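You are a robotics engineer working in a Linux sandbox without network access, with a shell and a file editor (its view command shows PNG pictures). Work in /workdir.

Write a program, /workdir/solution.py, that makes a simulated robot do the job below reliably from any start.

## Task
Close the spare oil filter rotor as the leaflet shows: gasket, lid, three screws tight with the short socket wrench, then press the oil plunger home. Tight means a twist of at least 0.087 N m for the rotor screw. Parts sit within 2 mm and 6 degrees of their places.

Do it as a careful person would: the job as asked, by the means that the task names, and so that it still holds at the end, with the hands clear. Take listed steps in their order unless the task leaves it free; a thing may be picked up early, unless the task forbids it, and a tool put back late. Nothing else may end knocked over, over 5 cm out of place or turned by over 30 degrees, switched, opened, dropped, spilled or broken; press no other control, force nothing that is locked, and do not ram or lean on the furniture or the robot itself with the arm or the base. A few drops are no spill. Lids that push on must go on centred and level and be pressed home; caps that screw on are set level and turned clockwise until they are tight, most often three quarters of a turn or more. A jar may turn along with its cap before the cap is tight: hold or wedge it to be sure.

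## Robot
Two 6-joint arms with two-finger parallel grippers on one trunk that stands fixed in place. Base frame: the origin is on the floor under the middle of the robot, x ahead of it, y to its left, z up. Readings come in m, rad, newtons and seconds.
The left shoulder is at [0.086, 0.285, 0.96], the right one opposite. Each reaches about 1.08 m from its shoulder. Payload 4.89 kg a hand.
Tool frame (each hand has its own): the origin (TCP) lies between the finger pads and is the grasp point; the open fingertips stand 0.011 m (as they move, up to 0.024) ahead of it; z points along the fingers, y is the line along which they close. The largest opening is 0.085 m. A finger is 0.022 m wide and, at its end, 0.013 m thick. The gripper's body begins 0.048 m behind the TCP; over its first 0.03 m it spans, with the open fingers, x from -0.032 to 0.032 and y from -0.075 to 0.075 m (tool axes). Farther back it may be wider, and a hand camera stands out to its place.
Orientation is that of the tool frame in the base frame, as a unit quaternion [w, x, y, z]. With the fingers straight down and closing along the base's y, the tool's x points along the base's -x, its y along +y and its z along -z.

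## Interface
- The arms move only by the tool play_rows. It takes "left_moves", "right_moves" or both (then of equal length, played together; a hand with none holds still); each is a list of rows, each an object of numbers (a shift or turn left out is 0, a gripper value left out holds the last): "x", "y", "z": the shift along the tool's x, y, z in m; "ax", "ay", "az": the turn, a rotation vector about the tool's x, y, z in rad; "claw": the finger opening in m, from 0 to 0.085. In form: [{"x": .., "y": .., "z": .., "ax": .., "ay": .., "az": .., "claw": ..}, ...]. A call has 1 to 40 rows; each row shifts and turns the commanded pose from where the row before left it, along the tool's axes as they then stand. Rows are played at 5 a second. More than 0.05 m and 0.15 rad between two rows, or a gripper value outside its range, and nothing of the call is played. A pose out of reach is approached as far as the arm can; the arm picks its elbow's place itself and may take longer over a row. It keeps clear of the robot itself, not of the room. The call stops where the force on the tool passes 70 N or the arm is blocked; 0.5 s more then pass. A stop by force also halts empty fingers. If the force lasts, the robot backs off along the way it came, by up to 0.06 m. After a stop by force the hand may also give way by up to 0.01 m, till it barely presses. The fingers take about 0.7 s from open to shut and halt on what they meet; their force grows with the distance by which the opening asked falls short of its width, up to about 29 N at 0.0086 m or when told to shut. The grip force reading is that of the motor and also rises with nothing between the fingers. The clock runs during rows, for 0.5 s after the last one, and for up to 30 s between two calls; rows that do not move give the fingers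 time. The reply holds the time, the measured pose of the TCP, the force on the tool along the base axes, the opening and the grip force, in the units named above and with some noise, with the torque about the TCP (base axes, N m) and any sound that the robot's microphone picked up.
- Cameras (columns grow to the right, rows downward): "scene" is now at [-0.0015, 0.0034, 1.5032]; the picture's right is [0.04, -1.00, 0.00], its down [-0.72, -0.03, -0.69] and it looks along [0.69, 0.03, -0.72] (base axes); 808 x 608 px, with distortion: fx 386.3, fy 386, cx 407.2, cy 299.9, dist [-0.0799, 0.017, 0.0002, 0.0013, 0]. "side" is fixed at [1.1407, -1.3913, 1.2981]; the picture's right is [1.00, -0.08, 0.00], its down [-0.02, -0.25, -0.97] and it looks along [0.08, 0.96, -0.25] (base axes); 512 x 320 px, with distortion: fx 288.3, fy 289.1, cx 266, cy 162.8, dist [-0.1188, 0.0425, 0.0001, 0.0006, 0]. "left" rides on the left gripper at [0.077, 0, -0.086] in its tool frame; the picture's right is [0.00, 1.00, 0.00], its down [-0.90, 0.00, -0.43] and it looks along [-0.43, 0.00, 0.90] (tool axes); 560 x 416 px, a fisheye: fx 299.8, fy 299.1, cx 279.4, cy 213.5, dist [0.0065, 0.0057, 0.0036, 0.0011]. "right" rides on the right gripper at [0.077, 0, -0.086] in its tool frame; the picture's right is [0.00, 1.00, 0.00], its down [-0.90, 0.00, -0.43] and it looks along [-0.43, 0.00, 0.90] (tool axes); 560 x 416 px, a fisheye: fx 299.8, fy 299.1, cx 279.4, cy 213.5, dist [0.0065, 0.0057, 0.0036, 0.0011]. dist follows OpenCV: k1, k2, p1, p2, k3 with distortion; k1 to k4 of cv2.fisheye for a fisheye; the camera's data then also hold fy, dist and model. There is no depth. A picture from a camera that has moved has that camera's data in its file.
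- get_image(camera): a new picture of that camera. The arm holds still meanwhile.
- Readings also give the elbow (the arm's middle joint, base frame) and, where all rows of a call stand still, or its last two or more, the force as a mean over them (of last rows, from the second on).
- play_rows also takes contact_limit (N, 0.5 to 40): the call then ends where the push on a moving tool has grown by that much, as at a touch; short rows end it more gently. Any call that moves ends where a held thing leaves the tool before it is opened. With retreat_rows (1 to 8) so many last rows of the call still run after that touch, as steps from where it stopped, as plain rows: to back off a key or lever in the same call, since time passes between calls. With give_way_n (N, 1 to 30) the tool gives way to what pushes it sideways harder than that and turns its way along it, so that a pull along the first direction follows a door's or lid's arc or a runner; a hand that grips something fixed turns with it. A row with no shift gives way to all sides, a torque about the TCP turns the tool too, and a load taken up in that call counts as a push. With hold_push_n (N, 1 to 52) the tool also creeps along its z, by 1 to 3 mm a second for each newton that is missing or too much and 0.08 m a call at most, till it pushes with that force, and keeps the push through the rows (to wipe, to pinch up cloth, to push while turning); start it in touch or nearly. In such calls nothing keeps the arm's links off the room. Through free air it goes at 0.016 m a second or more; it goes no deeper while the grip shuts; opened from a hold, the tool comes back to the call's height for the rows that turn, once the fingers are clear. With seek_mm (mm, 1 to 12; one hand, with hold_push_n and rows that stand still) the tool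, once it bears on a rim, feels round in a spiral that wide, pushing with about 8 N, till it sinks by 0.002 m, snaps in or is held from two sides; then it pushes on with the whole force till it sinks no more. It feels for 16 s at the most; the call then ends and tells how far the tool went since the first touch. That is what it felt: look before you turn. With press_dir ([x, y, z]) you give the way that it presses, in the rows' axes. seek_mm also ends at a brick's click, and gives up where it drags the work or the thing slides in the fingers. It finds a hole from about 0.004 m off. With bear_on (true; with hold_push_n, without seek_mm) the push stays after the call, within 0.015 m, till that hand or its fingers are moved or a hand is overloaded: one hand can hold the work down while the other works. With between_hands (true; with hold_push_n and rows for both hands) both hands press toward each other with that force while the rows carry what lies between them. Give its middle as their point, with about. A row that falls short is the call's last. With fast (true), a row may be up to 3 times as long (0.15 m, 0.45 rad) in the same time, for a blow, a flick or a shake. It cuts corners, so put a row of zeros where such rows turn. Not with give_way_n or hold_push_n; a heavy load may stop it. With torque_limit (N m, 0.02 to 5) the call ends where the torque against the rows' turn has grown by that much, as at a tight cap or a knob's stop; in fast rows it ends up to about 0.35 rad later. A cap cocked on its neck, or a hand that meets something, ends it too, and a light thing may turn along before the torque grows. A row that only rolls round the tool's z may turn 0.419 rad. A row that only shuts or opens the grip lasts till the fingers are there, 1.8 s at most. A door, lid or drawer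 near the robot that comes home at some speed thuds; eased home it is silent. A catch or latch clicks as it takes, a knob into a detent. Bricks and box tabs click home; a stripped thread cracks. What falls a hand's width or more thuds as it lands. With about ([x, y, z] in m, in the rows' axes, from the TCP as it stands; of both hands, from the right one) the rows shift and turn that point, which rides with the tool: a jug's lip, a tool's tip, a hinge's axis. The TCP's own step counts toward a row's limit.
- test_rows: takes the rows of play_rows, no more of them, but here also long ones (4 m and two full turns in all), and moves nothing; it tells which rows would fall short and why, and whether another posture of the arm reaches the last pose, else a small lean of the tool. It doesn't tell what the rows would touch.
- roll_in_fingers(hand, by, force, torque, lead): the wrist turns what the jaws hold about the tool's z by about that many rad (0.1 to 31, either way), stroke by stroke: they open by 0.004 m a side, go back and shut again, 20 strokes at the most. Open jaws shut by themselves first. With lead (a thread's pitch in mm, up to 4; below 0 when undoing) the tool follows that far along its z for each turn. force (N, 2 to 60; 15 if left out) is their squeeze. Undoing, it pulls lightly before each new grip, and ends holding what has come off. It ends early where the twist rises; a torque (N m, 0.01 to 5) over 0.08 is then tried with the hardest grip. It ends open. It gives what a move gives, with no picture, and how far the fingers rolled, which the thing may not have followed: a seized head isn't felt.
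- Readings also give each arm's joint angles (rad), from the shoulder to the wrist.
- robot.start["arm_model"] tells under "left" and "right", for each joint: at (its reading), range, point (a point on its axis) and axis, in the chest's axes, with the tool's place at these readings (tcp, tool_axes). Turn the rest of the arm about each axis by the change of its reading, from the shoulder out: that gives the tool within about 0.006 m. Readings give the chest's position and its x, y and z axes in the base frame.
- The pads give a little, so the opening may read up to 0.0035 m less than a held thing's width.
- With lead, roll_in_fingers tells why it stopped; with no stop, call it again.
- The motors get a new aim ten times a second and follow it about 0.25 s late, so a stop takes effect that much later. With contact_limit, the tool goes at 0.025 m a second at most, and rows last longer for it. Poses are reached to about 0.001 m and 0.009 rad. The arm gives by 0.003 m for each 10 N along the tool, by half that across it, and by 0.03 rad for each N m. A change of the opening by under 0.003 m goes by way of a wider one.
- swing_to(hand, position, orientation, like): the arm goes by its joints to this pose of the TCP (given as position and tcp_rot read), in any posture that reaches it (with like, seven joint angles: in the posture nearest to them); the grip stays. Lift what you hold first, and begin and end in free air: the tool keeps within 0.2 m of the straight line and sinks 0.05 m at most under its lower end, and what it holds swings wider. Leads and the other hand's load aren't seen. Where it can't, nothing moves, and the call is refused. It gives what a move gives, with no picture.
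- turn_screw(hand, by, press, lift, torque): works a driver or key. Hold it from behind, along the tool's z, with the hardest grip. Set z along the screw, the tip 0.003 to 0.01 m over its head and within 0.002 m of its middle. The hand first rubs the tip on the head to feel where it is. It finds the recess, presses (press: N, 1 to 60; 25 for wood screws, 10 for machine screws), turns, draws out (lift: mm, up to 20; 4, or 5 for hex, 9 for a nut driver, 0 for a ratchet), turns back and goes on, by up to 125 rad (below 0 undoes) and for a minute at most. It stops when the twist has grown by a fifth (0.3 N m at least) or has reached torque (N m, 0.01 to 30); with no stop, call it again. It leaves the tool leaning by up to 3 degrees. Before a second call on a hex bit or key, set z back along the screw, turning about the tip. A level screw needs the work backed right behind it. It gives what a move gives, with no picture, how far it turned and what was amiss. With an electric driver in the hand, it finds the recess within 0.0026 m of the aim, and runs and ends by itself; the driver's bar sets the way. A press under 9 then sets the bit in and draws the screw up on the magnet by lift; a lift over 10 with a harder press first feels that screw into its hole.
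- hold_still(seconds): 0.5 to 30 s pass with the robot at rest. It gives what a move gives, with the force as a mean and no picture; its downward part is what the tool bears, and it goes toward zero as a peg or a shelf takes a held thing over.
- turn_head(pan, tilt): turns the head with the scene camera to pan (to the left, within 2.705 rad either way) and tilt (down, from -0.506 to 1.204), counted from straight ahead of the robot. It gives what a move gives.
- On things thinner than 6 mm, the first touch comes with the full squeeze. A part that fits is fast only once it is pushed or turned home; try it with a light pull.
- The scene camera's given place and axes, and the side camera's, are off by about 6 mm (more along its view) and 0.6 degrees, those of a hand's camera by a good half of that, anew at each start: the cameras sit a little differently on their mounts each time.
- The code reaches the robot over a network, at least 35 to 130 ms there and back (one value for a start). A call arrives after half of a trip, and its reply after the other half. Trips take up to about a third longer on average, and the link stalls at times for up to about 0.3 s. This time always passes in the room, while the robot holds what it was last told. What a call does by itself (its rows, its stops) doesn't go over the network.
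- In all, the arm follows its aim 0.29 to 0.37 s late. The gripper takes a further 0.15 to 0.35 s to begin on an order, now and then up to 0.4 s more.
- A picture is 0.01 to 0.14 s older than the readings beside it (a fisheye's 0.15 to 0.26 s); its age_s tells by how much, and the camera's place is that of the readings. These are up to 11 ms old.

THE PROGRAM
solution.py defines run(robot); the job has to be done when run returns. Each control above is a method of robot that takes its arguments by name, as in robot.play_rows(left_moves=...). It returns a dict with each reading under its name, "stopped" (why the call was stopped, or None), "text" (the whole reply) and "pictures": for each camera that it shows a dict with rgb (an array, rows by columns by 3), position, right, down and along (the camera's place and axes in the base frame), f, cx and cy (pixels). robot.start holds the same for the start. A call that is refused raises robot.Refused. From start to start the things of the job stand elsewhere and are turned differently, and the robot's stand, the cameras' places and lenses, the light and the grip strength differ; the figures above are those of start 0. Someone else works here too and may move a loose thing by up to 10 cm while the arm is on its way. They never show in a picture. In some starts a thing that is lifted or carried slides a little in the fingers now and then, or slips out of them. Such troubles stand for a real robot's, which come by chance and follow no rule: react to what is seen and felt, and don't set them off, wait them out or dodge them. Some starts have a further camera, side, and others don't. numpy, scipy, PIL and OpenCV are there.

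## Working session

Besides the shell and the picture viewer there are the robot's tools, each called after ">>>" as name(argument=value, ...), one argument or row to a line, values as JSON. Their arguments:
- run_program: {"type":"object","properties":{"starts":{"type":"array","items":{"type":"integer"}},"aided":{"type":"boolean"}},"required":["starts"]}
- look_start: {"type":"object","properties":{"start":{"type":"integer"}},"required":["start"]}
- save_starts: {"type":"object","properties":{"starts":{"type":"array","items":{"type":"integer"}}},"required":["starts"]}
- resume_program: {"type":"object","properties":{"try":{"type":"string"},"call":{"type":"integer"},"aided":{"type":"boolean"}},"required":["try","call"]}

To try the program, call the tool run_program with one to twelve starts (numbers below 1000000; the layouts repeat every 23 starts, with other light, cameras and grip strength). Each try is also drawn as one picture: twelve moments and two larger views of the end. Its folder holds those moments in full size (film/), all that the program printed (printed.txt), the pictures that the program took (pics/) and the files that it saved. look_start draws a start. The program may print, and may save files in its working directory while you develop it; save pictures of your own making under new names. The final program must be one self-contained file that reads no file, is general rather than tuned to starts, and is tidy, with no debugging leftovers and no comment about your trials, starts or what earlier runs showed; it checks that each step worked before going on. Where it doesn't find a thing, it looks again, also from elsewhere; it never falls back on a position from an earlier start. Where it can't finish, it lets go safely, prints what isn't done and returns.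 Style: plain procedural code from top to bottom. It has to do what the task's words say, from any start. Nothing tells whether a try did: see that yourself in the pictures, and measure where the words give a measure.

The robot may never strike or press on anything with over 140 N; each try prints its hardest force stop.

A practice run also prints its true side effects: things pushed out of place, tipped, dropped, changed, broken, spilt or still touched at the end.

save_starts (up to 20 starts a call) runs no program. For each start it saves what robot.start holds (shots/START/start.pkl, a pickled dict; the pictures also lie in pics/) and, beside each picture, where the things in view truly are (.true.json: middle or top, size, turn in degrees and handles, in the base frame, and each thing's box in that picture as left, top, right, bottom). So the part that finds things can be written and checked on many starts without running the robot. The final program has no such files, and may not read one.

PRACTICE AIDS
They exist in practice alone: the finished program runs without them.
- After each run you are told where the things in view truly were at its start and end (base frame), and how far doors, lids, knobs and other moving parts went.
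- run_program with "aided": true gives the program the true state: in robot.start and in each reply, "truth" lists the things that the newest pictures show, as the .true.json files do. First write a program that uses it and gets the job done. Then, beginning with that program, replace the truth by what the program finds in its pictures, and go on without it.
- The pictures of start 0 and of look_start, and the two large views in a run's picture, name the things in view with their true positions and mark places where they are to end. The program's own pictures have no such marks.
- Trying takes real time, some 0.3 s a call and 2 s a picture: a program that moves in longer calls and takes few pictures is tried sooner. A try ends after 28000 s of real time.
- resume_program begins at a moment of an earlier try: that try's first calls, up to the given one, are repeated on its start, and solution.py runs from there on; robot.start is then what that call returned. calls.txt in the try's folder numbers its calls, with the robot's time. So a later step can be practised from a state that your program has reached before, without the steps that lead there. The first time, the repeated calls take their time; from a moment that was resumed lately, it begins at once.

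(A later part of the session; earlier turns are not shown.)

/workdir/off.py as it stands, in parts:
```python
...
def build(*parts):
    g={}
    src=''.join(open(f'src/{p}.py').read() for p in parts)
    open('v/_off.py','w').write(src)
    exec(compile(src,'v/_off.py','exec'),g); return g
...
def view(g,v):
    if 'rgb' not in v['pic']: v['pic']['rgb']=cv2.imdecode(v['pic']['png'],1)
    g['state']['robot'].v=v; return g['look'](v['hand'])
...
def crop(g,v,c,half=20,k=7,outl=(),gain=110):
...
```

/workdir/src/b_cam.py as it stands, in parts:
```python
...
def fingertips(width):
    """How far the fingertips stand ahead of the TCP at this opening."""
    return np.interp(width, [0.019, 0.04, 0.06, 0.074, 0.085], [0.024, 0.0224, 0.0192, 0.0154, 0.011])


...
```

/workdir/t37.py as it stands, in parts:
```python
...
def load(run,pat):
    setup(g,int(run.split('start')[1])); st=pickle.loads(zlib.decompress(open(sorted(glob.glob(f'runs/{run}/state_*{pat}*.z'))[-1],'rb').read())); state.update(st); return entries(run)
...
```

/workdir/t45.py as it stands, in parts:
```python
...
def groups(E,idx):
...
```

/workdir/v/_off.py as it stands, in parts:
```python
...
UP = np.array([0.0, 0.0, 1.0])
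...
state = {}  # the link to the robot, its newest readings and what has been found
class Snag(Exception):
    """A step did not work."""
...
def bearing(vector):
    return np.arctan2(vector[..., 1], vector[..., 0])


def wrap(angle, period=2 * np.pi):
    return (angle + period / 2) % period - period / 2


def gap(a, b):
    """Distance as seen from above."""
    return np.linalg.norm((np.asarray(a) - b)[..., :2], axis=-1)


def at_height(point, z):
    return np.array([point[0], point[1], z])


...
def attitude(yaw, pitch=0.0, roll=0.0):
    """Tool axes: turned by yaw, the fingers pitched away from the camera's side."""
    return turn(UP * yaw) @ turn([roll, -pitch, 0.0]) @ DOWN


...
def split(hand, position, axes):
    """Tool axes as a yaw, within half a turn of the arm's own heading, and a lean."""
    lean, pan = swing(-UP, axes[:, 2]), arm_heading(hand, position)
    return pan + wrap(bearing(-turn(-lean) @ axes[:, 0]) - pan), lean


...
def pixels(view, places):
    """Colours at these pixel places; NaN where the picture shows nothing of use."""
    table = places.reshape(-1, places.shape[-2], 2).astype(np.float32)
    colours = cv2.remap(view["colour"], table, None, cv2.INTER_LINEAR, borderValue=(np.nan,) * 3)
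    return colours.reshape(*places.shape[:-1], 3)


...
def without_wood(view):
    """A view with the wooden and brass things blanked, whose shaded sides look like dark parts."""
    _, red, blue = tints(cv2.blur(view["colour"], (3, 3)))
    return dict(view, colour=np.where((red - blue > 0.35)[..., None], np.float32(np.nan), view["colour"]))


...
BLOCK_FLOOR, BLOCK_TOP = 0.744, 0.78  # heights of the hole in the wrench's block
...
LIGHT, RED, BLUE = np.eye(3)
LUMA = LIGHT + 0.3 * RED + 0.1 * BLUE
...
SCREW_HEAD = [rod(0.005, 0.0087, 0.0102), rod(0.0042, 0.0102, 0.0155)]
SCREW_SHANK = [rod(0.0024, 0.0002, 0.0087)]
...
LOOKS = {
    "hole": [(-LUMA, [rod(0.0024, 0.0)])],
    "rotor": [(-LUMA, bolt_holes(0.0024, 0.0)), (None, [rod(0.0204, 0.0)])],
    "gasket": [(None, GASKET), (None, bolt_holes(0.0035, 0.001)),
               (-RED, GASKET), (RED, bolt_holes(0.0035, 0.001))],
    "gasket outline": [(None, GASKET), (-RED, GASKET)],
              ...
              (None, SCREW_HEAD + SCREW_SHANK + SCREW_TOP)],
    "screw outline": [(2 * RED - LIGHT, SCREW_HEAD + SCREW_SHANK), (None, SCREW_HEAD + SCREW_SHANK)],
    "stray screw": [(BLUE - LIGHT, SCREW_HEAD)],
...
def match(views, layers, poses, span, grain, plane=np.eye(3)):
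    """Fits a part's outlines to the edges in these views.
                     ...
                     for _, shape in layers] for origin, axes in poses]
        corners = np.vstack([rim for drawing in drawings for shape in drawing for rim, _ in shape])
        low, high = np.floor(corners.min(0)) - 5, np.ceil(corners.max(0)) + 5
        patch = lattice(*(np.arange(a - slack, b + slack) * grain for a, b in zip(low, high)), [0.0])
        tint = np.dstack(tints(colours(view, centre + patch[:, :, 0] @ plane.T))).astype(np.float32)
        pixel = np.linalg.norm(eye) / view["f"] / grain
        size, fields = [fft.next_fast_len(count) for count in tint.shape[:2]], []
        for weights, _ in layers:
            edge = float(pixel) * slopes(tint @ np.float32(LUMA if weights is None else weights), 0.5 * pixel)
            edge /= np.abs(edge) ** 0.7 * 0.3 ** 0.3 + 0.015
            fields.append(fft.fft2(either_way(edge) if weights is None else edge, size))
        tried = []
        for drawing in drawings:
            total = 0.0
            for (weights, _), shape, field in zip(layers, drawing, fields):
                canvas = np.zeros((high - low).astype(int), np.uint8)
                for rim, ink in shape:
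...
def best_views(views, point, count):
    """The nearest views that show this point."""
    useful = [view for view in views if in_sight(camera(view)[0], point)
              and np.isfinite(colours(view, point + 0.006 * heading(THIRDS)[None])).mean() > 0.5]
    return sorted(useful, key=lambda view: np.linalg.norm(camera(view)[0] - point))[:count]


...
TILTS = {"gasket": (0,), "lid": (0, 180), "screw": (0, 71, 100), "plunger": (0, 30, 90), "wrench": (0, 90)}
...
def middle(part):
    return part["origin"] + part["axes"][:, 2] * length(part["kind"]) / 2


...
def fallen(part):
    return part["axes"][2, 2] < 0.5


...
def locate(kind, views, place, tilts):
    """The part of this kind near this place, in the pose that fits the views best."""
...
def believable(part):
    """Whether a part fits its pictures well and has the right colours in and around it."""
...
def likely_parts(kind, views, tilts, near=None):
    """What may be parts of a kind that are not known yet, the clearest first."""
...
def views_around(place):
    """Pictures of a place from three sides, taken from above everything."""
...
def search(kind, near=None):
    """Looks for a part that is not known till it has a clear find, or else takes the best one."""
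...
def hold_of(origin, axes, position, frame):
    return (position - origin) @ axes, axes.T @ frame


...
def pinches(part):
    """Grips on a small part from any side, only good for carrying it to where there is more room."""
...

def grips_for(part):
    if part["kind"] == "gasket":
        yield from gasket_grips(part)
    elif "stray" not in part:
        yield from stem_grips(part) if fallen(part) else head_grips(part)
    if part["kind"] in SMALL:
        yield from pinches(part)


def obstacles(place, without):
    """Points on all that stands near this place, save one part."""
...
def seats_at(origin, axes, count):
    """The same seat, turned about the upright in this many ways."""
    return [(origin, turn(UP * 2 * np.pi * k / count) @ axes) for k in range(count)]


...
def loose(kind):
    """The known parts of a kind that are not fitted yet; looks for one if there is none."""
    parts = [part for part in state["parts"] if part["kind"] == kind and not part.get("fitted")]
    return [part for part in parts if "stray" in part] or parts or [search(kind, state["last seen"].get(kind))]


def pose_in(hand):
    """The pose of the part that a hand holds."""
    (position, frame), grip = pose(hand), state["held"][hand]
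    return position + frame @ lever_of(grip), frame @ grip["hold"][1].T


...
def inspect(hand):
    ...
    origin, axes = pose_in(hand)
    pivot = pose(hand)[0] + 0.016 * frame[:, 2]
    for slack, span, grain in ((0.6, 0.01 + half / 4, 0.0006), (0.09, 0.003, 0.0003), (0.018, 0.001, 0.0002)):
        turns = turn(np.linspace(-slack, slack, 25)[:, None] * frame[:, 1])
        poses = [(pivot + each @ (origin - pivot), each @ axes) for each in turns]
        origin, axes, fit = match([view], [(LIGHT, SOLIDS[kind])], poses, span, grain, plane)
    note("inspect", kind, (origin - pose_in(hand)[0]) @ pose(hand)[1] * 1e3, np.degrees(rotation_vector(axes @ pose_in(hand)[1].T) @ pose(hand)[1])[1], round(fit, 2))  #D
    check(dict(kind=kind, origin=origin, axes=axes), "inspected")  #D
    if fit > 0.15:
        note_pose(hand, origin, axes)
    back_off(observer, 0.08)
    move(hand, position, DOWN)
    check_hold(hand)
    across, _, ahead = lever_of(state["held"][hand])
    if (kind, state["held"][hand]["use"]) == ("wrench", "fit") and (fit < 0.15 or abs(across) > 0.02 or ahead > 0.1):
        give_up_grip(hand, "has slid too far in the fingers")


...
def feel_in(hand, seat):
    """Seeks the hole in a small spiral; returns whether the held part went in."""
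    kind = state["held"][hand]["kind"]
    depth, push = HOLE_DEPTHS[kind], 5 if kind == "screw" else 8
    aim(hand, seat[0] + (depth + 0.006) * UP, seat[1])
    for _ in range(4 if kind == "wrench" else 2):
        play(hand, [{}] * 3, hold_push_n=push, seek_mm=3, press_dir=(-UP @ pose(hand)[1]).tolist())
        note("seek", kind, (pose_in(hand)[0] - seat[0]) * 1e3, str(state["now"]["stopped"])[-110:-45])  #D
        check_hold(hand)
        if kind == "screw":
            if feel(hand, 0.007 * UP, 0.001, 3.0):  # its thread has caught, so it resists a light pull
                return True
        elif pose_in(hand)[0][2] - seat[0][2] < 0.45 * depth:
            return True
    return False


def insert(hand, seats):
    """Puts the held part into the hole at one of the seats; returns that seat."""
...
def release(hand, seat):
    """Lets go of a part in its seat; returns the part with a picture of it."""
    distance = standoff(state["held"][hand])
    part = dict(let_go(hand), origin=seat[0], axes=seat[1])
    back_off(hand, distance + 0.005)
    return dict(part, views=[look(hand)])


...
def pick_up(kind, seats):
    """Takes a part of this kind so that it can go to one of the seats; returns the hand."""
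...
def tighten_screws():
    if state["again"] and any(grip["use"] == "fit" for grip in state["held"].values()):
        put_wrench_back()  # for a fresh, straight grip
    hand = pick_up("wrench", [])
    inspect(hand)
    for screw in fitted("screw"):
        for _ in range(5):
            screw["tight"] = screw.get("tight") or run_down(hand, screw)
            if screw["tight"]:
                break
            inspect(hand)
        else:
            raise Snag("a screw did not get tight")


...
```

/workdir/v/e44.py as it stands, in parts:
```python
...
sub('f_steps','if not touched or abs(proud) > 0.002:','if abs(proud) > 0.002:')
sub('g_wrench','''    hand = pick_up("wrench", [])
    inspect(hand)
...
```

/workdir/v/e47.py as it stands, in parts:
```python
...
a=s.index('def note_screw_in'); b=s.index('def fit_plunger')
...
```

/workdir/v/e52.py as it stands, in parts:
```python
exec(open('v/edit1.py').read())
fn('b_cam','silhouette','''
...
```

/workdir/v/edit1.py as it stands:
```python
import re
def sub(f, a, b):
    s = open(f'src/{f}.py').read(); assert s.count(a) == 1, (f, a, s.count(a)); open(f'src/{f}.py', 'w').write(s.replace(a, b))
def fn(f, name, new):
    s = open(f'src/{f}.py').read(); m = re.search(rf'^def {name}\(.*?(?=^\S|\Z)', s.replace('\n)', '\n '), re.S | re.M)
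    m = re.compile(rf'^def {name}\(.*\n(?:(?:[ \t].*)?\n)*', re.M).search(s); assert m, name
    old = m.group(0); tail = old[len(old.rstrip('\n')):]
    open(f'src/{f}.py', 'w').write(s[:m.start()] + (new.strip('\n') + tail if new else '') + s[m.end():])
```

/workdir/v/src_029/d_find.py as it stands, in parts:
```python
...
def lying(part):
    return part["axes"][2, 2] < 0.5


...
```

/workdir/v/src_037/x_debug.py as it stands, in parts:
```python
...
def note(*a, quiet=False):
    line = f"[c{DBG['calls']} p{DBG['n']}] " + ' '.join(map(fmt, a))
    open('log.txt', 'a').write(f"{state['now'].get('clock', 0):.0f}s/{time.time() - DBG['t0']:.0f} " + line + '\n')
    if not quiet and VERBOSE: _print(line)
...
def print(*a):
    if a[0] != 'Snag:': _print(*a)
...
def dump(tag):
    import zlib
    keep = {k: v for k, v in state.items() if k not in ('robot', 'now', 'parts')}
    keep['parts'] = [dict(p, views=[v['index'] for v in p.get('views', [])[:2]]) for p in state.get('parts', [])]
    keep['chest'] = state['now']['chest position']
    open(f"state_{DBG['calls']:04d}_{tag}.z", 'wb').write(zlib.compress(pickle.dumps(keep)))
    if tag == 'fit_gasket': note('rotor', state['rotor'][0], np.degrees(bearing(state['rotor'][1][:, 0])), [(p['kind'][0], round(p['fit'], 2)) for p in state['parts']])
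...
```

```bash
cd /workdir; cat > v/e53.py <<'E'
exec(open('v/edit1.py').read())
sub('e_plan','''def grips_for(part):
''','''def shaft_grips(part):
    """Grips along the shaft of the lying wrench, only good for carrying it to where there is more room."""
    origin, axes = part["origin"], part["axes"]
    for along, side in itertools.product(np.arange(0.045, 0.1, 0.01), (1, -1)):
        position = origin + along * axes[:, 2] + (fingertips(0.008) - 0.005) * UP
        hold = hold_of(origin, axes, position, attitude(bearing(side * axes[:, 2])))
        yield dict(kind="wrench", use="set aside", hold=hold, wide=0.018, width=0.008, rest=axes,
                   cost=0.011 + 0.05 * abs(along - 0.075))


def grips_for(part):
''')
sub('e_plan','''        yield from pinches(part)
''','''        yield from pinches(part)
    if part["kind"] == "wrench" and fallen(part):
        yield from shaft_grips(part)
''')
sub('f_steps','''    if fit > 0.15:
        note_pose''','''    clear = fit > (0.2 if kind == "wrench" else 0.15)
    if clear:
        note_pose''')
sub('f_steps','''(fit < 0.15 or abs(across) > 0.02 or ahead > 0.1):''','''(not clear or abs(across) > 0.02 or ahead > 0.1):''')
sub('f_steps','''        elif pose_in(hand)[0][2] - seat[0][2] < 0.45 * depth:
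            return True
''','''        elif pose_in(hand)[0][2] - seat[0][2] < 0.45 * depth:
            return pose_in(hand)[0][2] - seat[0][2] > -0.01
''')
fn('g_wrench','put_wrench_back','''
def in_block(wrench):
    origin, axes = state["block"]
    askew = wrap(bearing(wrench["axes"][:, 0]) - bearing(axes[:, 0]), np.pi)
    return not fallen(wrench) and np.linalg.norm(wrench["origin"] - origin) < 0.012 and abs(askew) < 0.35


def put_wrench_back():
    if not state["held"] and in_block(loose("wrench")[0]):
        return
    hand = pick_up("wrench", [])
    origin, axes = state["block"]
    views = views_around(origin)
    mouth, _, fit = match(views, LOOKS["block"], [(at_height(origin, BLOCK_TOP), axes)], 0.008, 0.0003)
    note("mouth", (mouth - origin) * 1e3, fit)  #D
    seats = seats_at(at_height(mouth if fit > 0.3 else origin, BLOCK_FLOOR), axes, 2)
    seat = insert(hand, [seats[:1], seats[1:]])
    wrench = release(hand, seat)
    hub, _, fit = match(wrench["views"], LOOKS["wrench hub"], [seat], 0.008, 0.0003)
    note("hub", (hub - seat[0]) * 1e3, fit)  #D
    if fit < 0.28:
        raise Snag("the wrench was not seen standing in its block")
    state["parts"].append(wrench)
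''')
E
python3 v/e53.py; cat t35.py; grep -E "SNAG|INJECT|search|truth \[|QUIT" runs/037_start50/log.txt | cut -c1-200; grep "candidate screw \[0.69" runs/037_start50/log.txt | tail; grep "candidate screw \[0.68" runs/037_start50/log.txt | tail -5
```

```text
# coverage with room: screw lying anywhere within 10 cm of its place
from off import *
import sys,collections,multiprocessing as mp
g=build(*ALL,'h_run')
for n in ('note','check','snapshot','dump'): g[n]=lambda *a,**k: None
globals().update({k:v for k,v in g.items() if not k.startswith('__')})
ST={**pickle.load(open('v/study0.pkl','rb')),**pickle.load(open('v/study1.pkl','rb'))}
def one(s):
    rng=np.random.default_rng(s); setup(g,s); state.update(ST[s],held={},misses=[])
    state['parts']=[p for p in state['parts'] if p['kind'] not in DISCS]
    screws=[p for p in state['parts'] if p['kind']=='screw']; allp=list(state['parts']); out=[]
    for k in range(24):
        sc=screws[k%3]; pos=middle(sc)+heading(rng.random()*7)*rng.uniform(0.03,0.1); pose_=tipped(rng.choice([71,100]),rng.random()*7)
        if (height_under(pos+0.009*heading(np.arange(8)*0.78))>TABLE).any(): continue
        o,A=resting('screw',pos,TABLE,pose_); part=dict(kind='screw',origin=o,axes=A)
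        state['parts']=[p for p in allp if p is not sc]+[part]
        m,h,grip=plan_grip(part,[seats_on_rotor(hole,FACE,24) for hole in holes_of(*state['rotor'])])
        room=clearance(obstacles(middle(part),part),*tool_at(o,A,grip),grip) if grip else -1
        w=[p for p in allp if p['kind']=='wrench'][0]
        out.append((grip['use'] if grip else 'none',room,s,(pos-w['origin'])[:2].round(3).tolist(),(pos-state['rotor'][0])[:2].round(3).tolist()))
    return out
if __name__=='__main__':
    with mp.Pool(2) as p: R=sum(p.map(one,range(23),1),[])
    print(len(R),collections.Counter(r[0] for r in R),'room<1:',sum(r[1]<0.001 for r in R),'room<3:',sum(r[1]<0.003 for r in R))
    for r in R:
        if r[1]<0.001: print(r[0],round(r[1]*1e3,1),r[2],'w',r[3],'r',r[4])
102s/225 [c62 p22] INJECT gasket at [0.7258,0.0943,0.843] row 7 of 12 opening 0.0001
102s/225 [c62 p22] SNAG fit_gasket injected slip
122s/263 [c77 p25] search gasket [0.6954,0.1314,0.749] [0.02,0.23,0.97] 0.4822 False
147s/293 [c90 p26] INJECT gasket at [0.7049,0.1385,0.8413] row 1 of 2 opening 0.0
147s/293 [c90 p26] SNAG fit_gasket injected slip
168s/332 [c105 p29] search gasket [0.6899,0.1389,0.749] [0.0,0.25,0.97] 0.5025 False
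224s/412 [c140 p33] INJECT lid at [0.7754,0.1364,0.8517] row 1 of 7 opening 0.0
224s/412 [c140 p33] SNAG fit_lid injected slip
264s/494 [c164 p39] search lid [0.8055,0.1803,0.74] [0.0,0.0,1.0] 0.7585 False
372s/658 [c229 p46] INJECT screw at [0.7214,0.0938,0.8634] row 2 of 4 opening 0.0
372s/658 [c229 p46] SNAG fit_screws injected slip
447s/769 [c272 p52] SNAG fit_screws the screw was not passed on
487s/837 [c290 p55] search screw [0.7709,0.2025,0.7424] [0.95,-0.0,0.33] 0.5933 False
545s/915 [c319 p58] INJECT screw at [0.7163,-0.0625,0.9699] row 3 of 15 opening 0.0004
545s/915 [c319 p58] SNAG fit_screws injected slip
698s/1156 [c410 p86] truth [(array([0.721, 0.094, 0.8  ]), 0, -44.0), (array([ 0.691, -0.105,  0.744]), 71, -171.0), (array([0.763, 0.07 , 0.8  ]), 0, 15.0)]
698s/1156 [c410 p86] QUIT lost screw
487s/835 [c290 p55] candidate screw [0.6942,0.1156,0.74] 1.0 0.4455 False
568s/944 [c334 p61] candidate screw [0.694,0.1137,0.74] 1.0 0.3595 False
568s/945 [c334 p61] candidate screw [0.6928,0.0269,0.74] 1.0 0.4306 False
568s/946 [c334 p61] candidate screw [0.6978,0.0154,0.7549] -0.1736 0.1608 False
618s/1019 [c360 p66] candidate screw [0.6923,0.0272,0.74] 1.0 0.4356 False
634s/1058 [c374 p74] candidate screw [0.6924,-0.0916,0.7424] 0.3256 0.2024 False
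634s/1058 [c374 p74] candidate screw [0.695,0.1065,0.7504] 0.3256 0.2973 False
634s/1058 [c374 p74] candidate screw [0.694,0.0271,0.74] 1.0 0.3817 False
682s/1127 [c401 p83] candidate screw [0.6921,0.1098,0.748] 1.0 0.3845 False
682s/1127 [c401 p83] candidate screw [0.6921,0.0263,0.74] 1.0 0.3674 False
634s/1059 [c374 p74] candidate screw [0.6876,-0.4422,0.7469] -0.1736 0.2293 False
682s/1127 [c401 p83] candidate screw [0.6806,0.0718,0.7424] 0.3256 0.2181 False
682s/1127 [c401 p83] candidate screw [0.6804,0.0493,0.7424] 0.3256 0.2013 False
682s/1128 [c401 p83] candidate screw [0.6844,0.123,0.7549] -0.1736 0.2051 False
698s/1155 [c410 p86] candidate screw [0.6885,0.1271,0.7549] -0.1736 0.2534 False
```

```bash
cd /workdir; cat > t51.py <<'E'
from t45 import *
import os
out=[]
for d in sorted(glob.glob('runs/*/pics.pkl')):
    run=d.split('/')[1]
    if int(run[:3])<26 or not glob.glob(f'runs/{run}/state_*.z'): continue
    try: E=load(run,'')
    except Exception as e: continue
    if 'rotor' not in state: continue
    first=[np.array(t['centre']) for e in E[:18] for t in e['truth'] if t['name']=='rotor screw']
    found={}
    for i,e in enumerate(E):
        if any(h['kind']=='screw' for h in e.get('held',{}).values()): continue
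        for t in e['truth']:
            c=np.array(t['centre'])
            if t['name']=='rotor screw' and 0.73<c[2]<0.78 and (t['tilt']>15 or not any(gap(c,f)<0.003 for f in first)):
                key=next((k for k in found if np.linalg.norm(c-k[0])<0.0025 and abs(k[1]-t['tilt'])<15),(tuple(t['centre']),t['tilt']))
                found.setdefault(key,[]).append(i)
    for (c,tilt),idx in found.items():
        G=[G for G in groups(E,range(idx[0],idx[-1]+1)) if len(G)==8 or gap(np.mean([E[i]['pose'][0] for i in G],0),c)<0.1]
        if G: out.append((run,c,tilt,G[:4])); print(run,c,tilt,[(g_[0],len(g_)) for g_ in G[:4]])
pickle.dump(out,open('v/lying.pkl','wb')); print(len(out))
E
python3 t51.py | tail -70
```

```text
029_start31 (0.736, -0.109, 0.748) 0 [(51, 3), (63, 3)]
029_start31 (0.696, -0.146, 0.745) 102 [(67, 3), (70, 8)]
029_start31 (0.739, -0.101, 0.744) 71 [(67, 3), (70, 8)]
029_start32 (0.76, -0.021, 0.753) 100 [(32, 3), (36, 3), (40, 3), (44, 3)]
029_start33 (0.797, 0.123, 0.748) 0 [(62, 3), (66, 3), (77, 8), (85, 8)]
029_start33 (0.774, 0.025, 0.744) 70 [(66, 3), (70, 3), (74, 3), (77, 8)]
029_start33 (0.712, -0.033, 0.748) 0 [(70, 3), (74, 3), (77, 8), (85, 8)]
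029_start34 (0.613, -0.251, 0.745) 97 [(62, 3)]
029_start34 (0.645, 0.114, 0.745) 100 [(70, 3), (85, 8)]
029_start34 (0.661, 0.059, 0.745) 100 [(70, 3), (85, 8)]
029_start34 (0.814, 0.036, 0.748) 180 [(74, 3), (78, 3), (85, 8)]
030_start47 (0.917, 0.036, 0.744) 71 [(44, 8), (52, 3)]
030_start47 (0.68, 0.075, 0.745) 102 [(59, 3), (62, 3)]
030_start56 (0.708, -0.066, 0.744) 71 [(35, 3), (38, 3)]
030_start56 (0.734, -0.023, 0.744) 71 [(42, 3), (46, 3)]
032_start58 (0.85, -0.018, 0.748) 0 [(33, 3), (36, 3)]
035_start82 (0.659, 0.07, 0.745) 100 [(31, 3)]
035_start86 (0.782, -0.283, 0.745) 95 [(31, 3), (34, 3), (40, 3), (44, 3)]
035_start86 (0.643, 0.045, 0.745) 95 [(111, 3)]
036_start41 (0.881, 0.027, 0.744) 71 [(28, 3), (32, 3)]
036_start41 (0.898, 0.061, 0.744) 71 [(32, 3), (68, 8), (76, 3)]
036_start41 (0.693, -0.041, 0.744) 71 [(38, 3), (47, 3), (58, 3), (65, 3)]
036_start41 (0.798, -0.053, 0.745) 102 [(44, 3), (50, 3), (54, 3)]
036_start41 (0.693, -0.041, 0.745) 102 [(58, 3), (65, 3), (68, 8), (80, 3)]
036_start41 (0.748, -0.1, 0.745) 102 [(65, 3), (68, 8), (80, 3), (90, 3)]
036_start41 (0.692, 0.022, 0.748) 180 [(93, 3), (97, 3)]
036_start41 (0.782, -0.17, 0.745) 102 [(110, 8), (118, 3)]
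036_start41 (0.688, -0.039, 0.745) 100 [(132, 3)]
036_start41 (0.697, 0.01, 0.745) 95 [(139, 3), (142, 8), (150, 3), (153, 3)]
036_start41 (0.767, -0.134, 0.745) 100 [(225, 3)]
036_start90 (0.794, -0.061, 0.748) 180 [(48, 3), (51, 3)]
036_start90 (0.806, -0.081, 0.744) 71 [(88, 3)]
036_start90 (0.8, -0.257, 0.744) 71 [(65, 3)]
036_start90 (0.642, 0.086, 0.745) 95 [(69, 3)]
036_start90 (0.642, 0.088, 0.744) 71 [(93, 3)]
036_start91 (0.701, -0.113, 0.753) 97 [(60, 3), (63, 3), (67, 3), (71, 3)]
036_start91 (0.754, 0.029, 0.745) 102 [(171, 3)]
036_start93 (0.719, 0.129, 0.748) 0 [(57, 3), (66, 3), (75, 3)]
036_start93 (0.87, 0.073, 0.745) 100 [(80, 3), (83, 3)]
036_start93 (0.687, 0.014, 0.745) 95 [(87, 3)]
036_start93 (0.681, 0.015, 0.745) 97 [(94, 3), (97, 3)]
036_start96 (0.694, 0.073, 0.753) 102 [(33, 3), (37, 3), (40, 3), (43, 8)]
036_start96 (0.771, 0.044, 0.756) 180 [(37, 3), (40, 3), (43, 8), (51, 3)]
036_start99 (0.639, -0.04, 0.748) 0 [(113, 3), (116, 3)]
036_start99 (0.82, -0.064, 0.744) 71 [(92, 3), (97, 3), (100, 3)]
036_start99 (0.759, 0.029, 0.744) 71 [(104, 3)]
037_start43 (0.732, -0.34, 0.748) 0 [(267, 3)]
037_start43 (0.814, -0.154, 0.745) 100 [(279, 3)]
037_start44 (0.782, 0.146, 0.744) 71 [(53, 3)]
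037_start44 (0.765, 0.187, 0.745) 95 [(67, 8), (75, 3)]
037_start46 (0.769, 0.157, 0.745) 95 [(34, 3)]
037_start48 (0.607, 0.081, 0.745) 102 [(37, 3)]
037_start48 (0.755, 0.0, 0.744) 71 [(45, 3), (49, 3)]
037_start48 (0.807, 0.042, 0.745) 102 [(49, 3), (59, 3)]
037_start48 (0.782, 0.207, 0.745) 102 [(65, 3)]
037_start48 (0.737, -0.244, 0.745) 100 [(77, 3)]
037_start50 (0.777, 0.203, 0.744) 71 [(52, 3)]
037_start50 (0.691, -0.105, 0.744) 71 [(66, 8)]
037_start52 (0.694, 0.063, 0.76) 0 [(37, 3), (44, 3), (47, 8), (55, 3)]
037_start53 (0.729, -0.002, 0.744) 71 [(51, 3)]
037_start53 (0.898, 0.175, 0.748) 180 [(65, 8), (73, 3), (77, 3)]
037_start53 (0.783, 0.054, 0.748) 180 [(82, 3)]
037_start94 (0.833, 0.096, 0.745) 101 [(43, 3), (46, 3)]
037_start94 (0.699, -0.126, 0.745) 102 [(76, 8), (84, 3)]
037_start94 (0.785, 0.206, 0.745) 102 [(64, 3)]
037_start94 (0.733, -0.242, 0.745) 95 [(97, 3)]
037_start95 (0.746, -0.073, 0.756) 0 [(49, 3), (65, 3), (74, 3), (77, 8)]
037_start95 (0.855, -0.197, 0.744) 71 [(55, 3)]
037_start95 (0.731, -0.339, 0.744) 71 [(59, 3)]
101
```

```bash
cd /workdir; cat > t52.py <<'E'
from t45 import *
import multiprocessing as mp, collections
C=pickle.load(open('v/lying.pkl','rb')); by=collections.defaultdict(list)
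for run,c,tilt,G in C: by[run].append((c,tilt,G))
def one(run):
    E=load(run,''); out=[]; cache={}
    state['parts']=[p for p in state['parts'] if p['kind']!='screw' and p['kind']!='lid']; state['misses']=[]
    for c,tilt,GG in by[run]:
        c=np.array(c)
        for G in GG[:3]:
            if G[0] not in cache:
                V=[view(g,E[i]) for i in G]; ctr=np.mean([E[i]['pose'][0] for i in G],0)
                T=[np.array(t['centre']) for i in G for t in E[i]['truth'] if t['name']=='rotor screw']
                P=likely_parts('screw',V,TILTS['screw'],None if len(G)==8 else ctr)
                cache[G[0]]=[(middle(p),p['fit'],believable(p),p['inside'],p['axes'][2,2],min(gap(middle(p),t) for t in T)) for p in P]
            P=cache[G[0]]; real=[p for p in P if gap(p[0],c)<0.007]; false=[p for p in P if p[5]>0.01]
            out.append((run,c,tilt,G,real[:1],false[:3]))
    return out
if __name__=='__main__':
    with mp.Pool(2) as p: R=sum(p.map(one,sorted(by),1),[])
    pickle.dump(R,open('v/lying_res.pkl','wb'))
    for n in (3,8):
        S=[r for r in R if len(r[3])==n]; ok=lambda r: r[4] and r[4][0][2]
        first=lambda r: r[4] and (not r[5] or r[4][0][1]+r[4][0][2]>r[5][0][1]+r[5][0][2])
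        top3=lambda r: r[4] and (len(r[5])<3 or r[4][0][1]+r[4][0][2]>r[5][2][1]+r[5][2][2])
        print(n,'views:',len(S),'believable',sum(bool(ok(r)) for r in S),'first',sum(bool(first(r)) for r in S),'top3',sum(bool(top3(r)) for r in S),'false believable',sum(any(f[2] for f in r[5]) for r in S))
        for r in S:
            if not (ok(r) and first(r)) and (n==3 or not top3(r)): print(r[0],r[1],r[2],r[3][0],[f'{p[1]:.2f} {p[2]} {p[3].round(2)} z{p[4]:.1f} e{gap(p[0],r[1])*1e3:.1f}' for p in r[4]],'F',[f'{p[1]:.2f}{"-+"[int(p[2])]}' for p in r[5][:2]])
E
export OMP_NUM_THREADS=1 OPENBLAS_NUM_THREADS=1; time python3 t52.py
```

```text
3 views: 156 believable 136 first 140 top3 144 false believable 23
026_start5 [ 0.71  -0.27   0.745] 95 30 ['0.53 False [-0.86 -0.    0.01] z0.3 e4.1'] F ['0.18-', '0.15-']
029_start23 [ 0.77  -0.14   0.745] 93 44 [] F ['0.37-', '0.36-']
029_start25 [ 0.707 -0.07   0.745] 95 40 ['0.37 False [-1.21 -0.    0.01] z-0.2 e6.6'] F ['0.40-', '0.37-']
029_start25 [ 0.707 -0.07   0.745] 95 48 ['0.43 False [-0.73  0.    0.03] z-0.2 e1.1'] F ['0.41-', '0.38-']
029_start28 [0.667 0.036 0.744] 71 74 ['0.40 True [-0.52  0.06  0.03] z0.3 e2.0'] F ['0.41+', '0.37+']
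036_start41 [ 0.693 -0.041  0.744] 71 47 [] F ['0.36+', '0.41-']
036_start41 [ 0.693 -0.041  0.745] 102 65 [] F ['0.42-', '0.24-']
036_start41 [ 0.748 -0.1    0.745] 102 65 ['0.28 False [-1.55  0.09 -0.02] z-0.2 e1.1'] F ['0.42-', '0.24-']
036_start41 [ 0.748 -0.1    0.745] 102 80 ['0.28 False [-1.22  0.1   0.02] z0.3 e1.0'] F ['0.41-', '0.39-']
036_start41 [0.697 0.01  0.745] 95 139 ['0.55 False [-0.75 -0.01  0.04] z0.3 e3.4'] F ['0.42-', '0.40-']
036_start41 [0.697 0.01  0.745] 95 150 ['0.53 False [-0.97 -0.02  0.02] z0.3 e3.2'] F ['0.37+', '0.40-']
036_start96 [0.694 0.073 0.753] 102 33 [] F ['0.42-', '0.39-']
036_start96 [0.694 0.073 0.753] 102 37 [] F ['0.40-', '0.40-']
036_start96 [0.694 0.073 0.753] 102 40 [] F ['0.44-', '0.39-']
036_start96 [0.771 0.044 0.756] 180 37 [] F ['0.40-', '0.40-']
036_start96 [0.771 0.044 0.756] 180 40 ['0.28 False [-1.05  0.07 -0.01] z1.0 e0.9'] F ['0.44-', '0.39-']
037_start52 [0.694 0.063 0.76 ] 0 37 ['0.51 False [-0.81  0.08 -0.02] z1.0 e1.5'] F ['0.28-', '0.27-']
037_start52 [0.694 0.063 0.76 ] 0 44 ['0.46 False [-0.86  0.09 -0.03] z1.0 e2.9'] F ['0.37-', '0.30-']
037_start95 [ 0.746 -0.073  0.756] 0 49 ['0.24 False [-0.63  0.11 -0.01] z1.0 e1.9'] F ['0.42-', '0.37-']
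037_start95 [ 0.746 -0.073  0.756] 0 65 ['0.24 False [-0.62  0.11 -0.01] z1.0 e1.7'] F ['0.43-', '0.33-']
037_start95 [ 0.746 -0.073  0.756] 0 74 [] F ['0.46-', '0.38-']
8 views: 36 believable 29 first 29 top3 29 false believable 23
029_start23 [ 0.77  -0.14   0.745] 93 47 [] F ['0.38+', '0.38-']
029_start24 [0.732 0.228 0.745] 100 47 [] F ['0.32+', '0.40-']
029_start25 [ 0.766 -0.138  0.745] 100 55 ['0.26 False [-0.47  0.07 -0.01] z-0.2 e2.6'] F ['0.38-', '0.34-']
029_start29 [0.855 0.03  0.745] 100 85 [] F ['0.33+', '0.36-']
036_start41 [ 0.693 -0.041  0.745] 102 68 [] F ['0.44+', '0.37-']
036_start41 [ 0.748 -0.1    0.745] 102 68 ['0.20 False [-1.11  0.04  0.  ] z-0.2 e5.3'] F ['0.44+', '0.37-']
037_start50 [ 0.691 -0.105  0.744] 71 66 ['0.20 False [-0.8   0.12 -0.05] z0.3 e6.1'] F ['0.32+', '0.38-']
real	3m18.561s
user	6m21.822s
sys	0m1.781s
```

```bash
cd /workdir; cat > t53.py <<'E'
from t37 import *
ims=[]
for run,i,c in (('026_start5',30,(0.71,-0.27,0.745)),('029_start23',44,(0.77,-0.14,0.745)),('029_start25',40,(0.707,-0.07,0.745)),('029_start25',48,(0.707,-0.07,0.745)),('036_start41',47,(0.693,-0.041,0.744)),('036_start41',65,(0.693,-0.041,0.745)),('036_start41',65,(0.748,-0.1,0.745)),('036_start41',139,(0.697,0.01,0.745)),('036_start96',37,(0.694,0.073,0.753)),('036_start96',40,(0.771,0.044,0.756)),('037_start95',49,(0.746,-0.073,0.756)),('037_start50',61,(0.691,-0.105,0.744))):
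    E=load(run,'')
    ims.append(np.hstack([crop(g,view(g,E[j]),c,25,5) for j in range(i,i+3)]))
cv2.imwrite('v/lost.png',np.vstack([np.hstack(ims[i:i+2]) for i in range(0,len(ims),2)])[...,::-1])
E
python3 t53.py
```

```text
(no output)
```

View /workdir/v/lost.png

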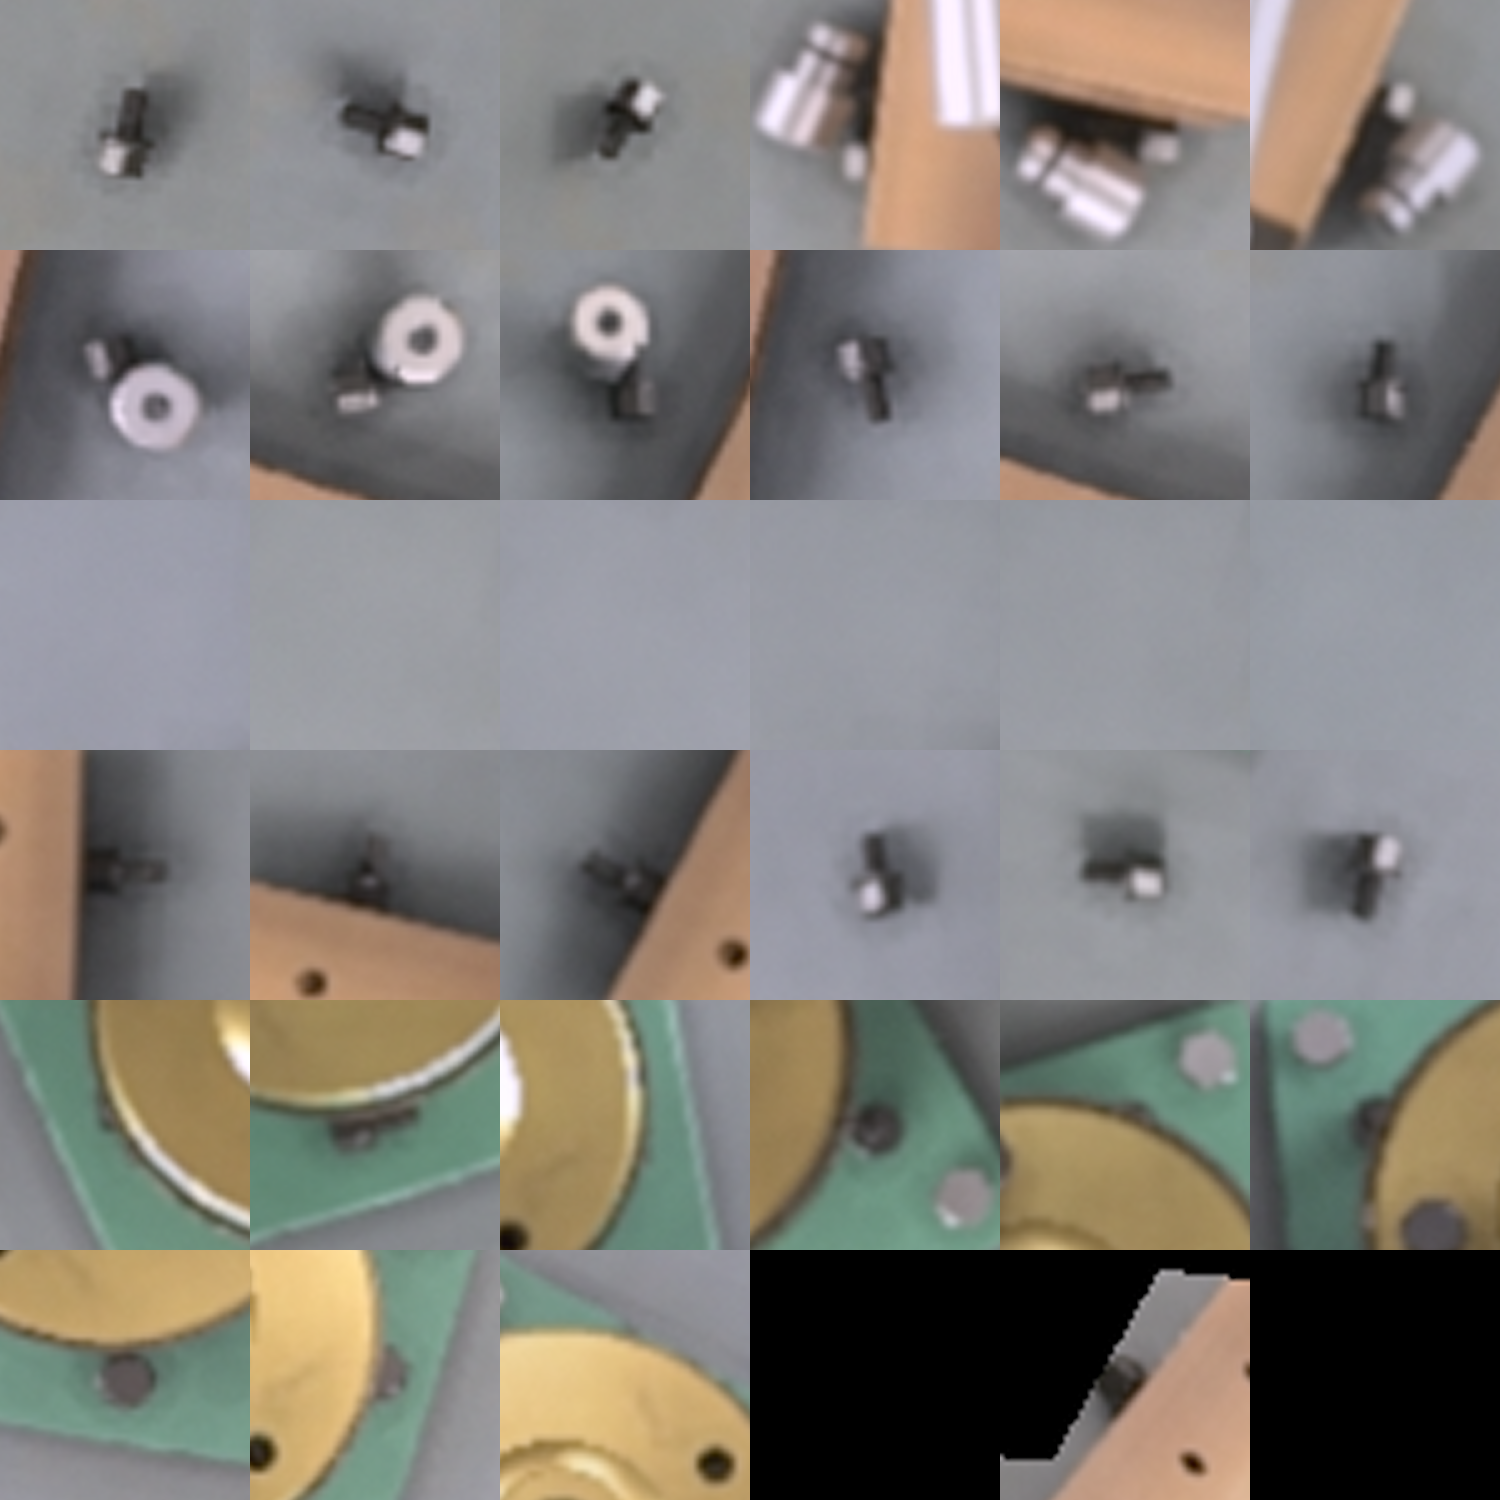

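```bash
cd /workdir; cat > t54.py <<'E'
import pickle,numpy as np
np.set_printoptions(precision=2,suppress=True,linewidth=200)
R=pickle.load(open('v/lying_res.pkl','rb'))
real=np.array([[p[1],*p[3],np.linalg.norm((p[0]-r[1])[:2])*1e3] for r in R if len(r[3])==3 for p in r[4]])
print('real fit',np.percentile(real[:,0],[2,5,10,25,50]),'light',np.percentile(real[:,1],[1,5,50,95,99]),'red',np.percentile(real[:,2],[1,5,10,50,95]),'blue',np.percentile(real[:,3],[1,5,50,95,99]),'err',np.percentile(real[:,4],[50,75,90,95]))
seen=set()
for r in R:
    for p in r[5]:
        key=(r[0],tuple(np.round(p[0][:2]/0.006)))
        if p[1]>0.36 and key not in seen and (p[2] or p[1]>0.42): seen.add(key); print(r[0],len(r[3]),p[0].round(3).tolist(),round(p[1],2),p[2],p[3],round(p[4],1))
E
python3 t54.py
```

```text
real fit [0.28 0.37 0.41 0.52 0.57] light [-1.24 -1.03 -0.68 -0.26  0.18] red [-0.01  0.04  0.05  0.07  0.11] blue [-0.05 -0.04 -0.    0.03  0.07] err [1.01 1.4  1.89 2.37]
028_start56 3 [0.694, 0.075, 0.748] 0.47 False [0.01 0.04 0.02] 1.0
028_start61 3 [0.782, -0.12, 0.745] 0.43 False [ 0.09  0.05 -0.01] 0.3
028_start68 8 [1.054, 0.282, 0.748] 0.39 True [-0.95  0.09 -0.07] 1.0
028_start68 8 [0.694, -0.035, 0.748] 0.43 False [0.01 0.08 0.  ] 1.0
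029_start23 3 [0.692, 0.115, 0.753] 0.43 False [0.21 0.08 0.01] 0.3
029_start23 8 [0.681, -0.455, 0.748] 0.38 True [-0.11  0.04  0.06] 1.0
029_start24 3 [0.742, 0.027, 0.748] 0.44 False [0.12 0.08 0.03] 1.0
029_start25 3 [0.691, 0.027, 0.748] 0.49 False [ 0.28  0.13 -0.03] 1.0
029_start25 3 [0.691, 0.027, 0.748] 0.44 False [ 0.1  0.1 -0. ] 1.0
029_start26 3 [0.792, -0.017, 0.754] 0.37 True [-0.93  0.06 -0.07] -0.2
029_start26 3 [0.692, -0.072, 0.748] 0.47 False [-0.25  0.08  0.02] 1.0
029_start28 3 [0.696, 0.116, 0.745] 0.41 True [0.05 0.07 0.02] 0.3
029_start28 3 [0.696, 0.027, 0.745] 0.37 True [0.29 0.09 0.02] 0.3
029_start28 3 [0.767, -0.077, 0.745] 0.41 True [-0.56  0.03  0.04] 0.3
029_start30 3 [0.693, -0.123, 0.748] 0.42 False [-0.07  0.07 -0.  ] 1.0
029_start31 8 [0.627, -0.114, 0.745] 0.37 True [-0.87  0.02  0.02] 0.3
029_start31 3 [0.692, -0.073, 0.748] 0.45 False [0.02 0.09 0.02] 1.0
029_start31 3 [0.63, -0.128, 0.746] 0.38 True [-0.76  0.05  0.03] -0.2
029_start34 8 [0.692, 0.026, 0.748] 0.45 False [-0.05  0.05  0.03] 1.0
029_start34 3 [0.757, -0.01, 0.745] 0.44 False [-0.78  0.01  0.03] 0.3
032_start58 3 [0.743, 0.027, 0.748] 0.44 False [0.07 0.07 0.  ] 1.0
032_start58 3 [0.743, 0.114, 0.748] 0.43 False [-0.25  0.07 -0.01] 1.0
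035_start86 3 [0.691, -0.071, 0.748] 0.43 False [0.36 0.05 0.07] 1.0
036_start41 3 [0.844, -0.019, 0.746] 0.43 False [-0.78 -0.02  0.  ] -0.2
036_start41 3 [0.83, -0.022, 0.748] 0.43 False [0.05 0.06 0.01] 1.0
036_start41 8 [0.939, -0.359, 0.746] 0.44 True [-0.67  0.08 -0.04] -0.2
036_start41 3 [0.744, 0.066, 0.748] 0.44 False [0.06 0.04 0.03] 1.0
036_start41 3 [0.743, -0.023, 0.748] 0.44 False [-0.1   0.05 -0.01] 1.0
036_start41 8 [0.938, -0.359, 0.745] 0.42 True [-0.69  0.09 -0.03] 0.3
036_start90 3 [0.691, -0.024, 0.748] 0.45 False [-0.16  0.07 -0.  ] 1.0
036_start90 3 [0.889, -0.357, 0.753] 0.37 True [-0.67  0.04 -0.01] 0.3
036_start91 3 [0.693, -0.034, 0.748] 0.47 False [ 0.07  0.08 -0.02] 1.0
036_start93 3 [0.742, 0.027, 0.748] 0.44 False [0.02 0.09 0.02] 1.0
036_start93 3 [0.744, 0.026, 0.748] 0.5 False [0.26 0.06 0.05] 1.0
036_start93 3 [0.744, 0.114, 0.748] 0.49 False [0.07 0.06 0.04] 1.0
036_start96 3 [0.693, 0.026, 0.748] 0.44 False [-0.03  0.05  0.01] 1.0
036_start99 3 [0.691, -0.123, 0.748] 0.44 False [ 0.21  0.11 -0.01] 1.0
036_start99 3 [0.692, -0.035, 0.748] 0.5 False [ 0.1   0.09 -0.01] 1.0
037_start44 3 [0.693, 0.067, 0.748] 0.44 False [ 0.21  0.08 -0.01] 1.0
037_start48 3 [0.696, 0.116, 0.745] 0.43 True [-0.03  0.06  0.06] 0.3
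037_start50 3 [0.694, 0.116, 0.748] 0.45 False [-0.01  0.08 -0.02] 1.0
037_start53 3 [0.692, -0.124, 0.748] 0.45 False [0.1  0.09 0.01] 1.0
037_start53 3 [0.693, -0.035, 0.748] 0.55 False [ 0.22  0.07 -0.01] 1.0
037_start94 3 [0.782, 0.027, 0.748] 0.47 False [0.2  0.08 0.02] 1.0
037_start94 3 [0.782, 0.113, 0.748] 0.42 False [-0.41  0.07  0.01] 1.0
037_start94 3 [0.695, 0.116, 0.748] 0.43 False [0.17 0.07 0.  ] 1.0
037_start95 3 [0.693, -0.073, 0.748] 0.42 False [0.17 0.09 0.02] 1.0
```

```bash
cd /workdir; cat > t55.py <<'E'
from t45 import *
import multiprocessing as mp, collections
src=open('v/_off.py').read()
import re
m=re.compile(r'^def match\(.*\n(?:(?:[ \t].*)?\n)*',re.M).search(src).group(0)
m=m.replace(".astype(np.float32)\n        pixel",".astype(np.float32)\n        tint=np.dstack([tint,np.abs(tint[...,0]),np.abs(tint[...,0]-np.nanmedian(tint[...,0]))])\n        pixel").replace("np.float32(LUMA if weights is None else weights)","np.float32(np.r_[LUMA if weights is None else weights,0,0][:5])")
exec(m,g)
R=pickle.load(open('v/lying_res.pkl','rb')); by=collections.defaultdict(list)
for r in R:
    if len(r[3])==3 and r[4] and 60<r[2]<120: by[r[0]].append(r)
H=SCREW_HEAD+SCREW_SHANK; D=2*RED-LIGHT; C=np.array([0,0,0,1.,0]); C2=np.array([0,0,0,0,1.]); CR=np.array([0,2,0,0,1.])
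VAR={'A':[(D,H),(None,H)],'B':[(CR,H),(None,H)],'C':[(CR,H),(None,H),(D,H)],'D':[(CR,H),(None,H),(D,SCREW_SHANK+SCREW_HEAD[:1])],'E':[(D,SCREW_SHANK+SCREW_HEAD[:1]),(None,H),(D,H)],'F':[(np.array([0,2,0,1.,0]),H),(None,H)]}
def one(run):
    E=load(run,''); out=[]
    for _,c,tilt,G,real,false in by[run]:
        W=[without_wood(view(g,E[i])) for i in G]; row=[]
        for k,L in VAR.items():
            LOOKS['screw outline']=L
            loc=lambda p:(lambda cl: locate('screw',cl,p,(71,100)) if len(cl)>=2 else None)(best_views(W,at_height(p,0.755),4))
            r=loc(c+[0.002,-0.001,0])
            if r is None: break
            F=[f['fit'] for f in (loc(p[0]) for p in false if p[4]<0.5) if f]
            row.append((r['fit'],gap(middle(r),c)*1e3,(r['axes'][2,2]>0)==(tilt<85),max(F+[0]),believable(r),np.degrees(bearing(r['axes'][:,2]))))
        if row: out.append((run,G[0],tilt,np.array(row,float)))
    return out
if __name__=='__main__':
    with mp.Pool(2) as p: O=sum(p.map(one,sorted(by),1),[])
    for run,i,tilt,row in O:
        if row[:,1].max()>2.6 or np.abs(wrap(row[:,5]-row[0,5],360)).max()>30: print(run,i,tilt,*[f'{r[0]:.2f}/{r[1]:.1f}{"-+"[int(r[4])]}{r[5]:4.0f} ' for r in row])
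    A=np.array([o[3] for o in O])
    for j,k in enumerate(VAR): a=A[:,j]; print(k,len(a),'fit',np.percentile(a[:,0],[5,25,50]).round(2),'err',np.percentile(a[:,1],[50,90,95]).round(1),'tilt ok',a[:,2].mean().round(2),'false',np.percentile(a[:,3],[50,90,98]).round(2),'bel',a[:,4].sum())
E
export OMP_NUM_THREADS=1 OPENBLAS_NUM_THREADS=1; time python3 t55.py
```

```text
026_start5 30 95 0.53/4.1-  68  0.58/1.1+-113  0.59/1.2+-113  0.60/1.1+-113  0.56/1.2+-113  0.57/1.1+-113 
029_start25 40 95 0.37/6.6- 180  0.29/3.3-  90  0.33/6.6- 180  0.41/4.2+-158  0.43/4.0+-158  0.31/6.7- 180 
029_start25 44 95 0.25/4.9- 135  0.29/1.1- -68  0.28/1.0- -68  0.30/1.1+ -68  0.28/2.2- -90  0.27/1.1- -68 
029_start25 48 95 0.43/1.1- -68  0.43/1.3+ 112  0.42/1.1-  90  0.42/1.3+ 112  0.46/1.0- -68  0.43/1.1- -68 
029_start26 62 100 0.38/1.8+  45  0.37/1.4+  45  0.38/1.6+  45  0.33/4.8+  68  0.40/5.1+  68  0.38/1.8+  45 
029_start26 66 100 0.38/1.6+  45  0.43/1.5+  45  0.41/1.5+  45  0.34/4.9+  68  0.42/5.0+  68  0.38/1.6+  45 
029_start30 41 95 0.58/0.2+ 180  0.58/0.2+ 180  0.62/0.1+ 180  0.56/2.5-  -0  0.57/2.6-  -0  0.58/0.2+ 180 
036_start41 58 71 0.57/0.8+  -0  0.57/0.8+  -0  0.60/0.7+  -0  0.52/7.3+-158  0.53/7.4+-158  0.55/0.8+  -0 
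036_start41 58 102 0.57/0.8+  -0  0.57/0.8+  -0  0.60/0.7+  -0  0.52/7.3+-158  0.53/7.4+-158  0.55/0.8+  -0 
036_start41 139 95 0.55/3.5- 112  0.54/3.6- 112  0.58/3.6- 112  0.55/0.5+ -68  0.55/3.4- 112  0.54/3.6- 112 
036_start41 150 95 0.53/3.2- 112  0.55/0.8+ -68  0.56/3.3- 112  0.56/0.8+ -68  0.54/3.1- 112  0.54/0.8+ -68 
036_start41 225 100 0.47/0.7+  22  0.49/0.7+  22  0.50/0.7+  22  0.40/0.7+  22  0.40/3.6+  45  0.47/0.7+  22 
036_start90 88 71 0.44/2.2+ 135  0.41/2.0+ 135  0.47/2.0+ 135  0.43/2.5+ 135  0.47/3.3+ 135  0.42/2.2+ 135 
037_start48 65 102 0.48/0.9+  -0  0.48/1.0+  -0  0.51/1.0+  -0  0.44/6.1+-158  0.44/6.2+-158  0.48/1.0+  -0 
A 111 fit [0.38 0.54 0.59] err [1.  1.8 2.2] tilt ok 0.72 false [0.36 0.41 0.43] bel 103.0
B 111 fit [0.37 0.54 0.59] err [1.  1.6 1.9] tilt ok 0.7 false [0.35 0.42 0.45] bel 106.0
C 111 fit [0.4  0.57 0.63] err [1.  1.6 2.1] tilt ok 0.7 false [0.4  0.48 0.5 ] bel 105.0
D 111 fit [0.38 0.53 0.58] err [1.  1.9 3.3] tilt ok 0.67 false [0.38 0.46 0.48] bel 109.0
E 111 fit [0.4  0.54 0.58] err [1.  2.3 3.8] tilt ok 0.63 false [0.39 0.46 0.5 ] bel 105.0
F 111 fit [0.38 0.54 0.59] err [1.  1.7 2. ] tilt ok 0.73 false [0.34 0.42 0.44] bel 105.0
real	1m32.252s
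user	3m0.491s
sys	0m1.488s
```

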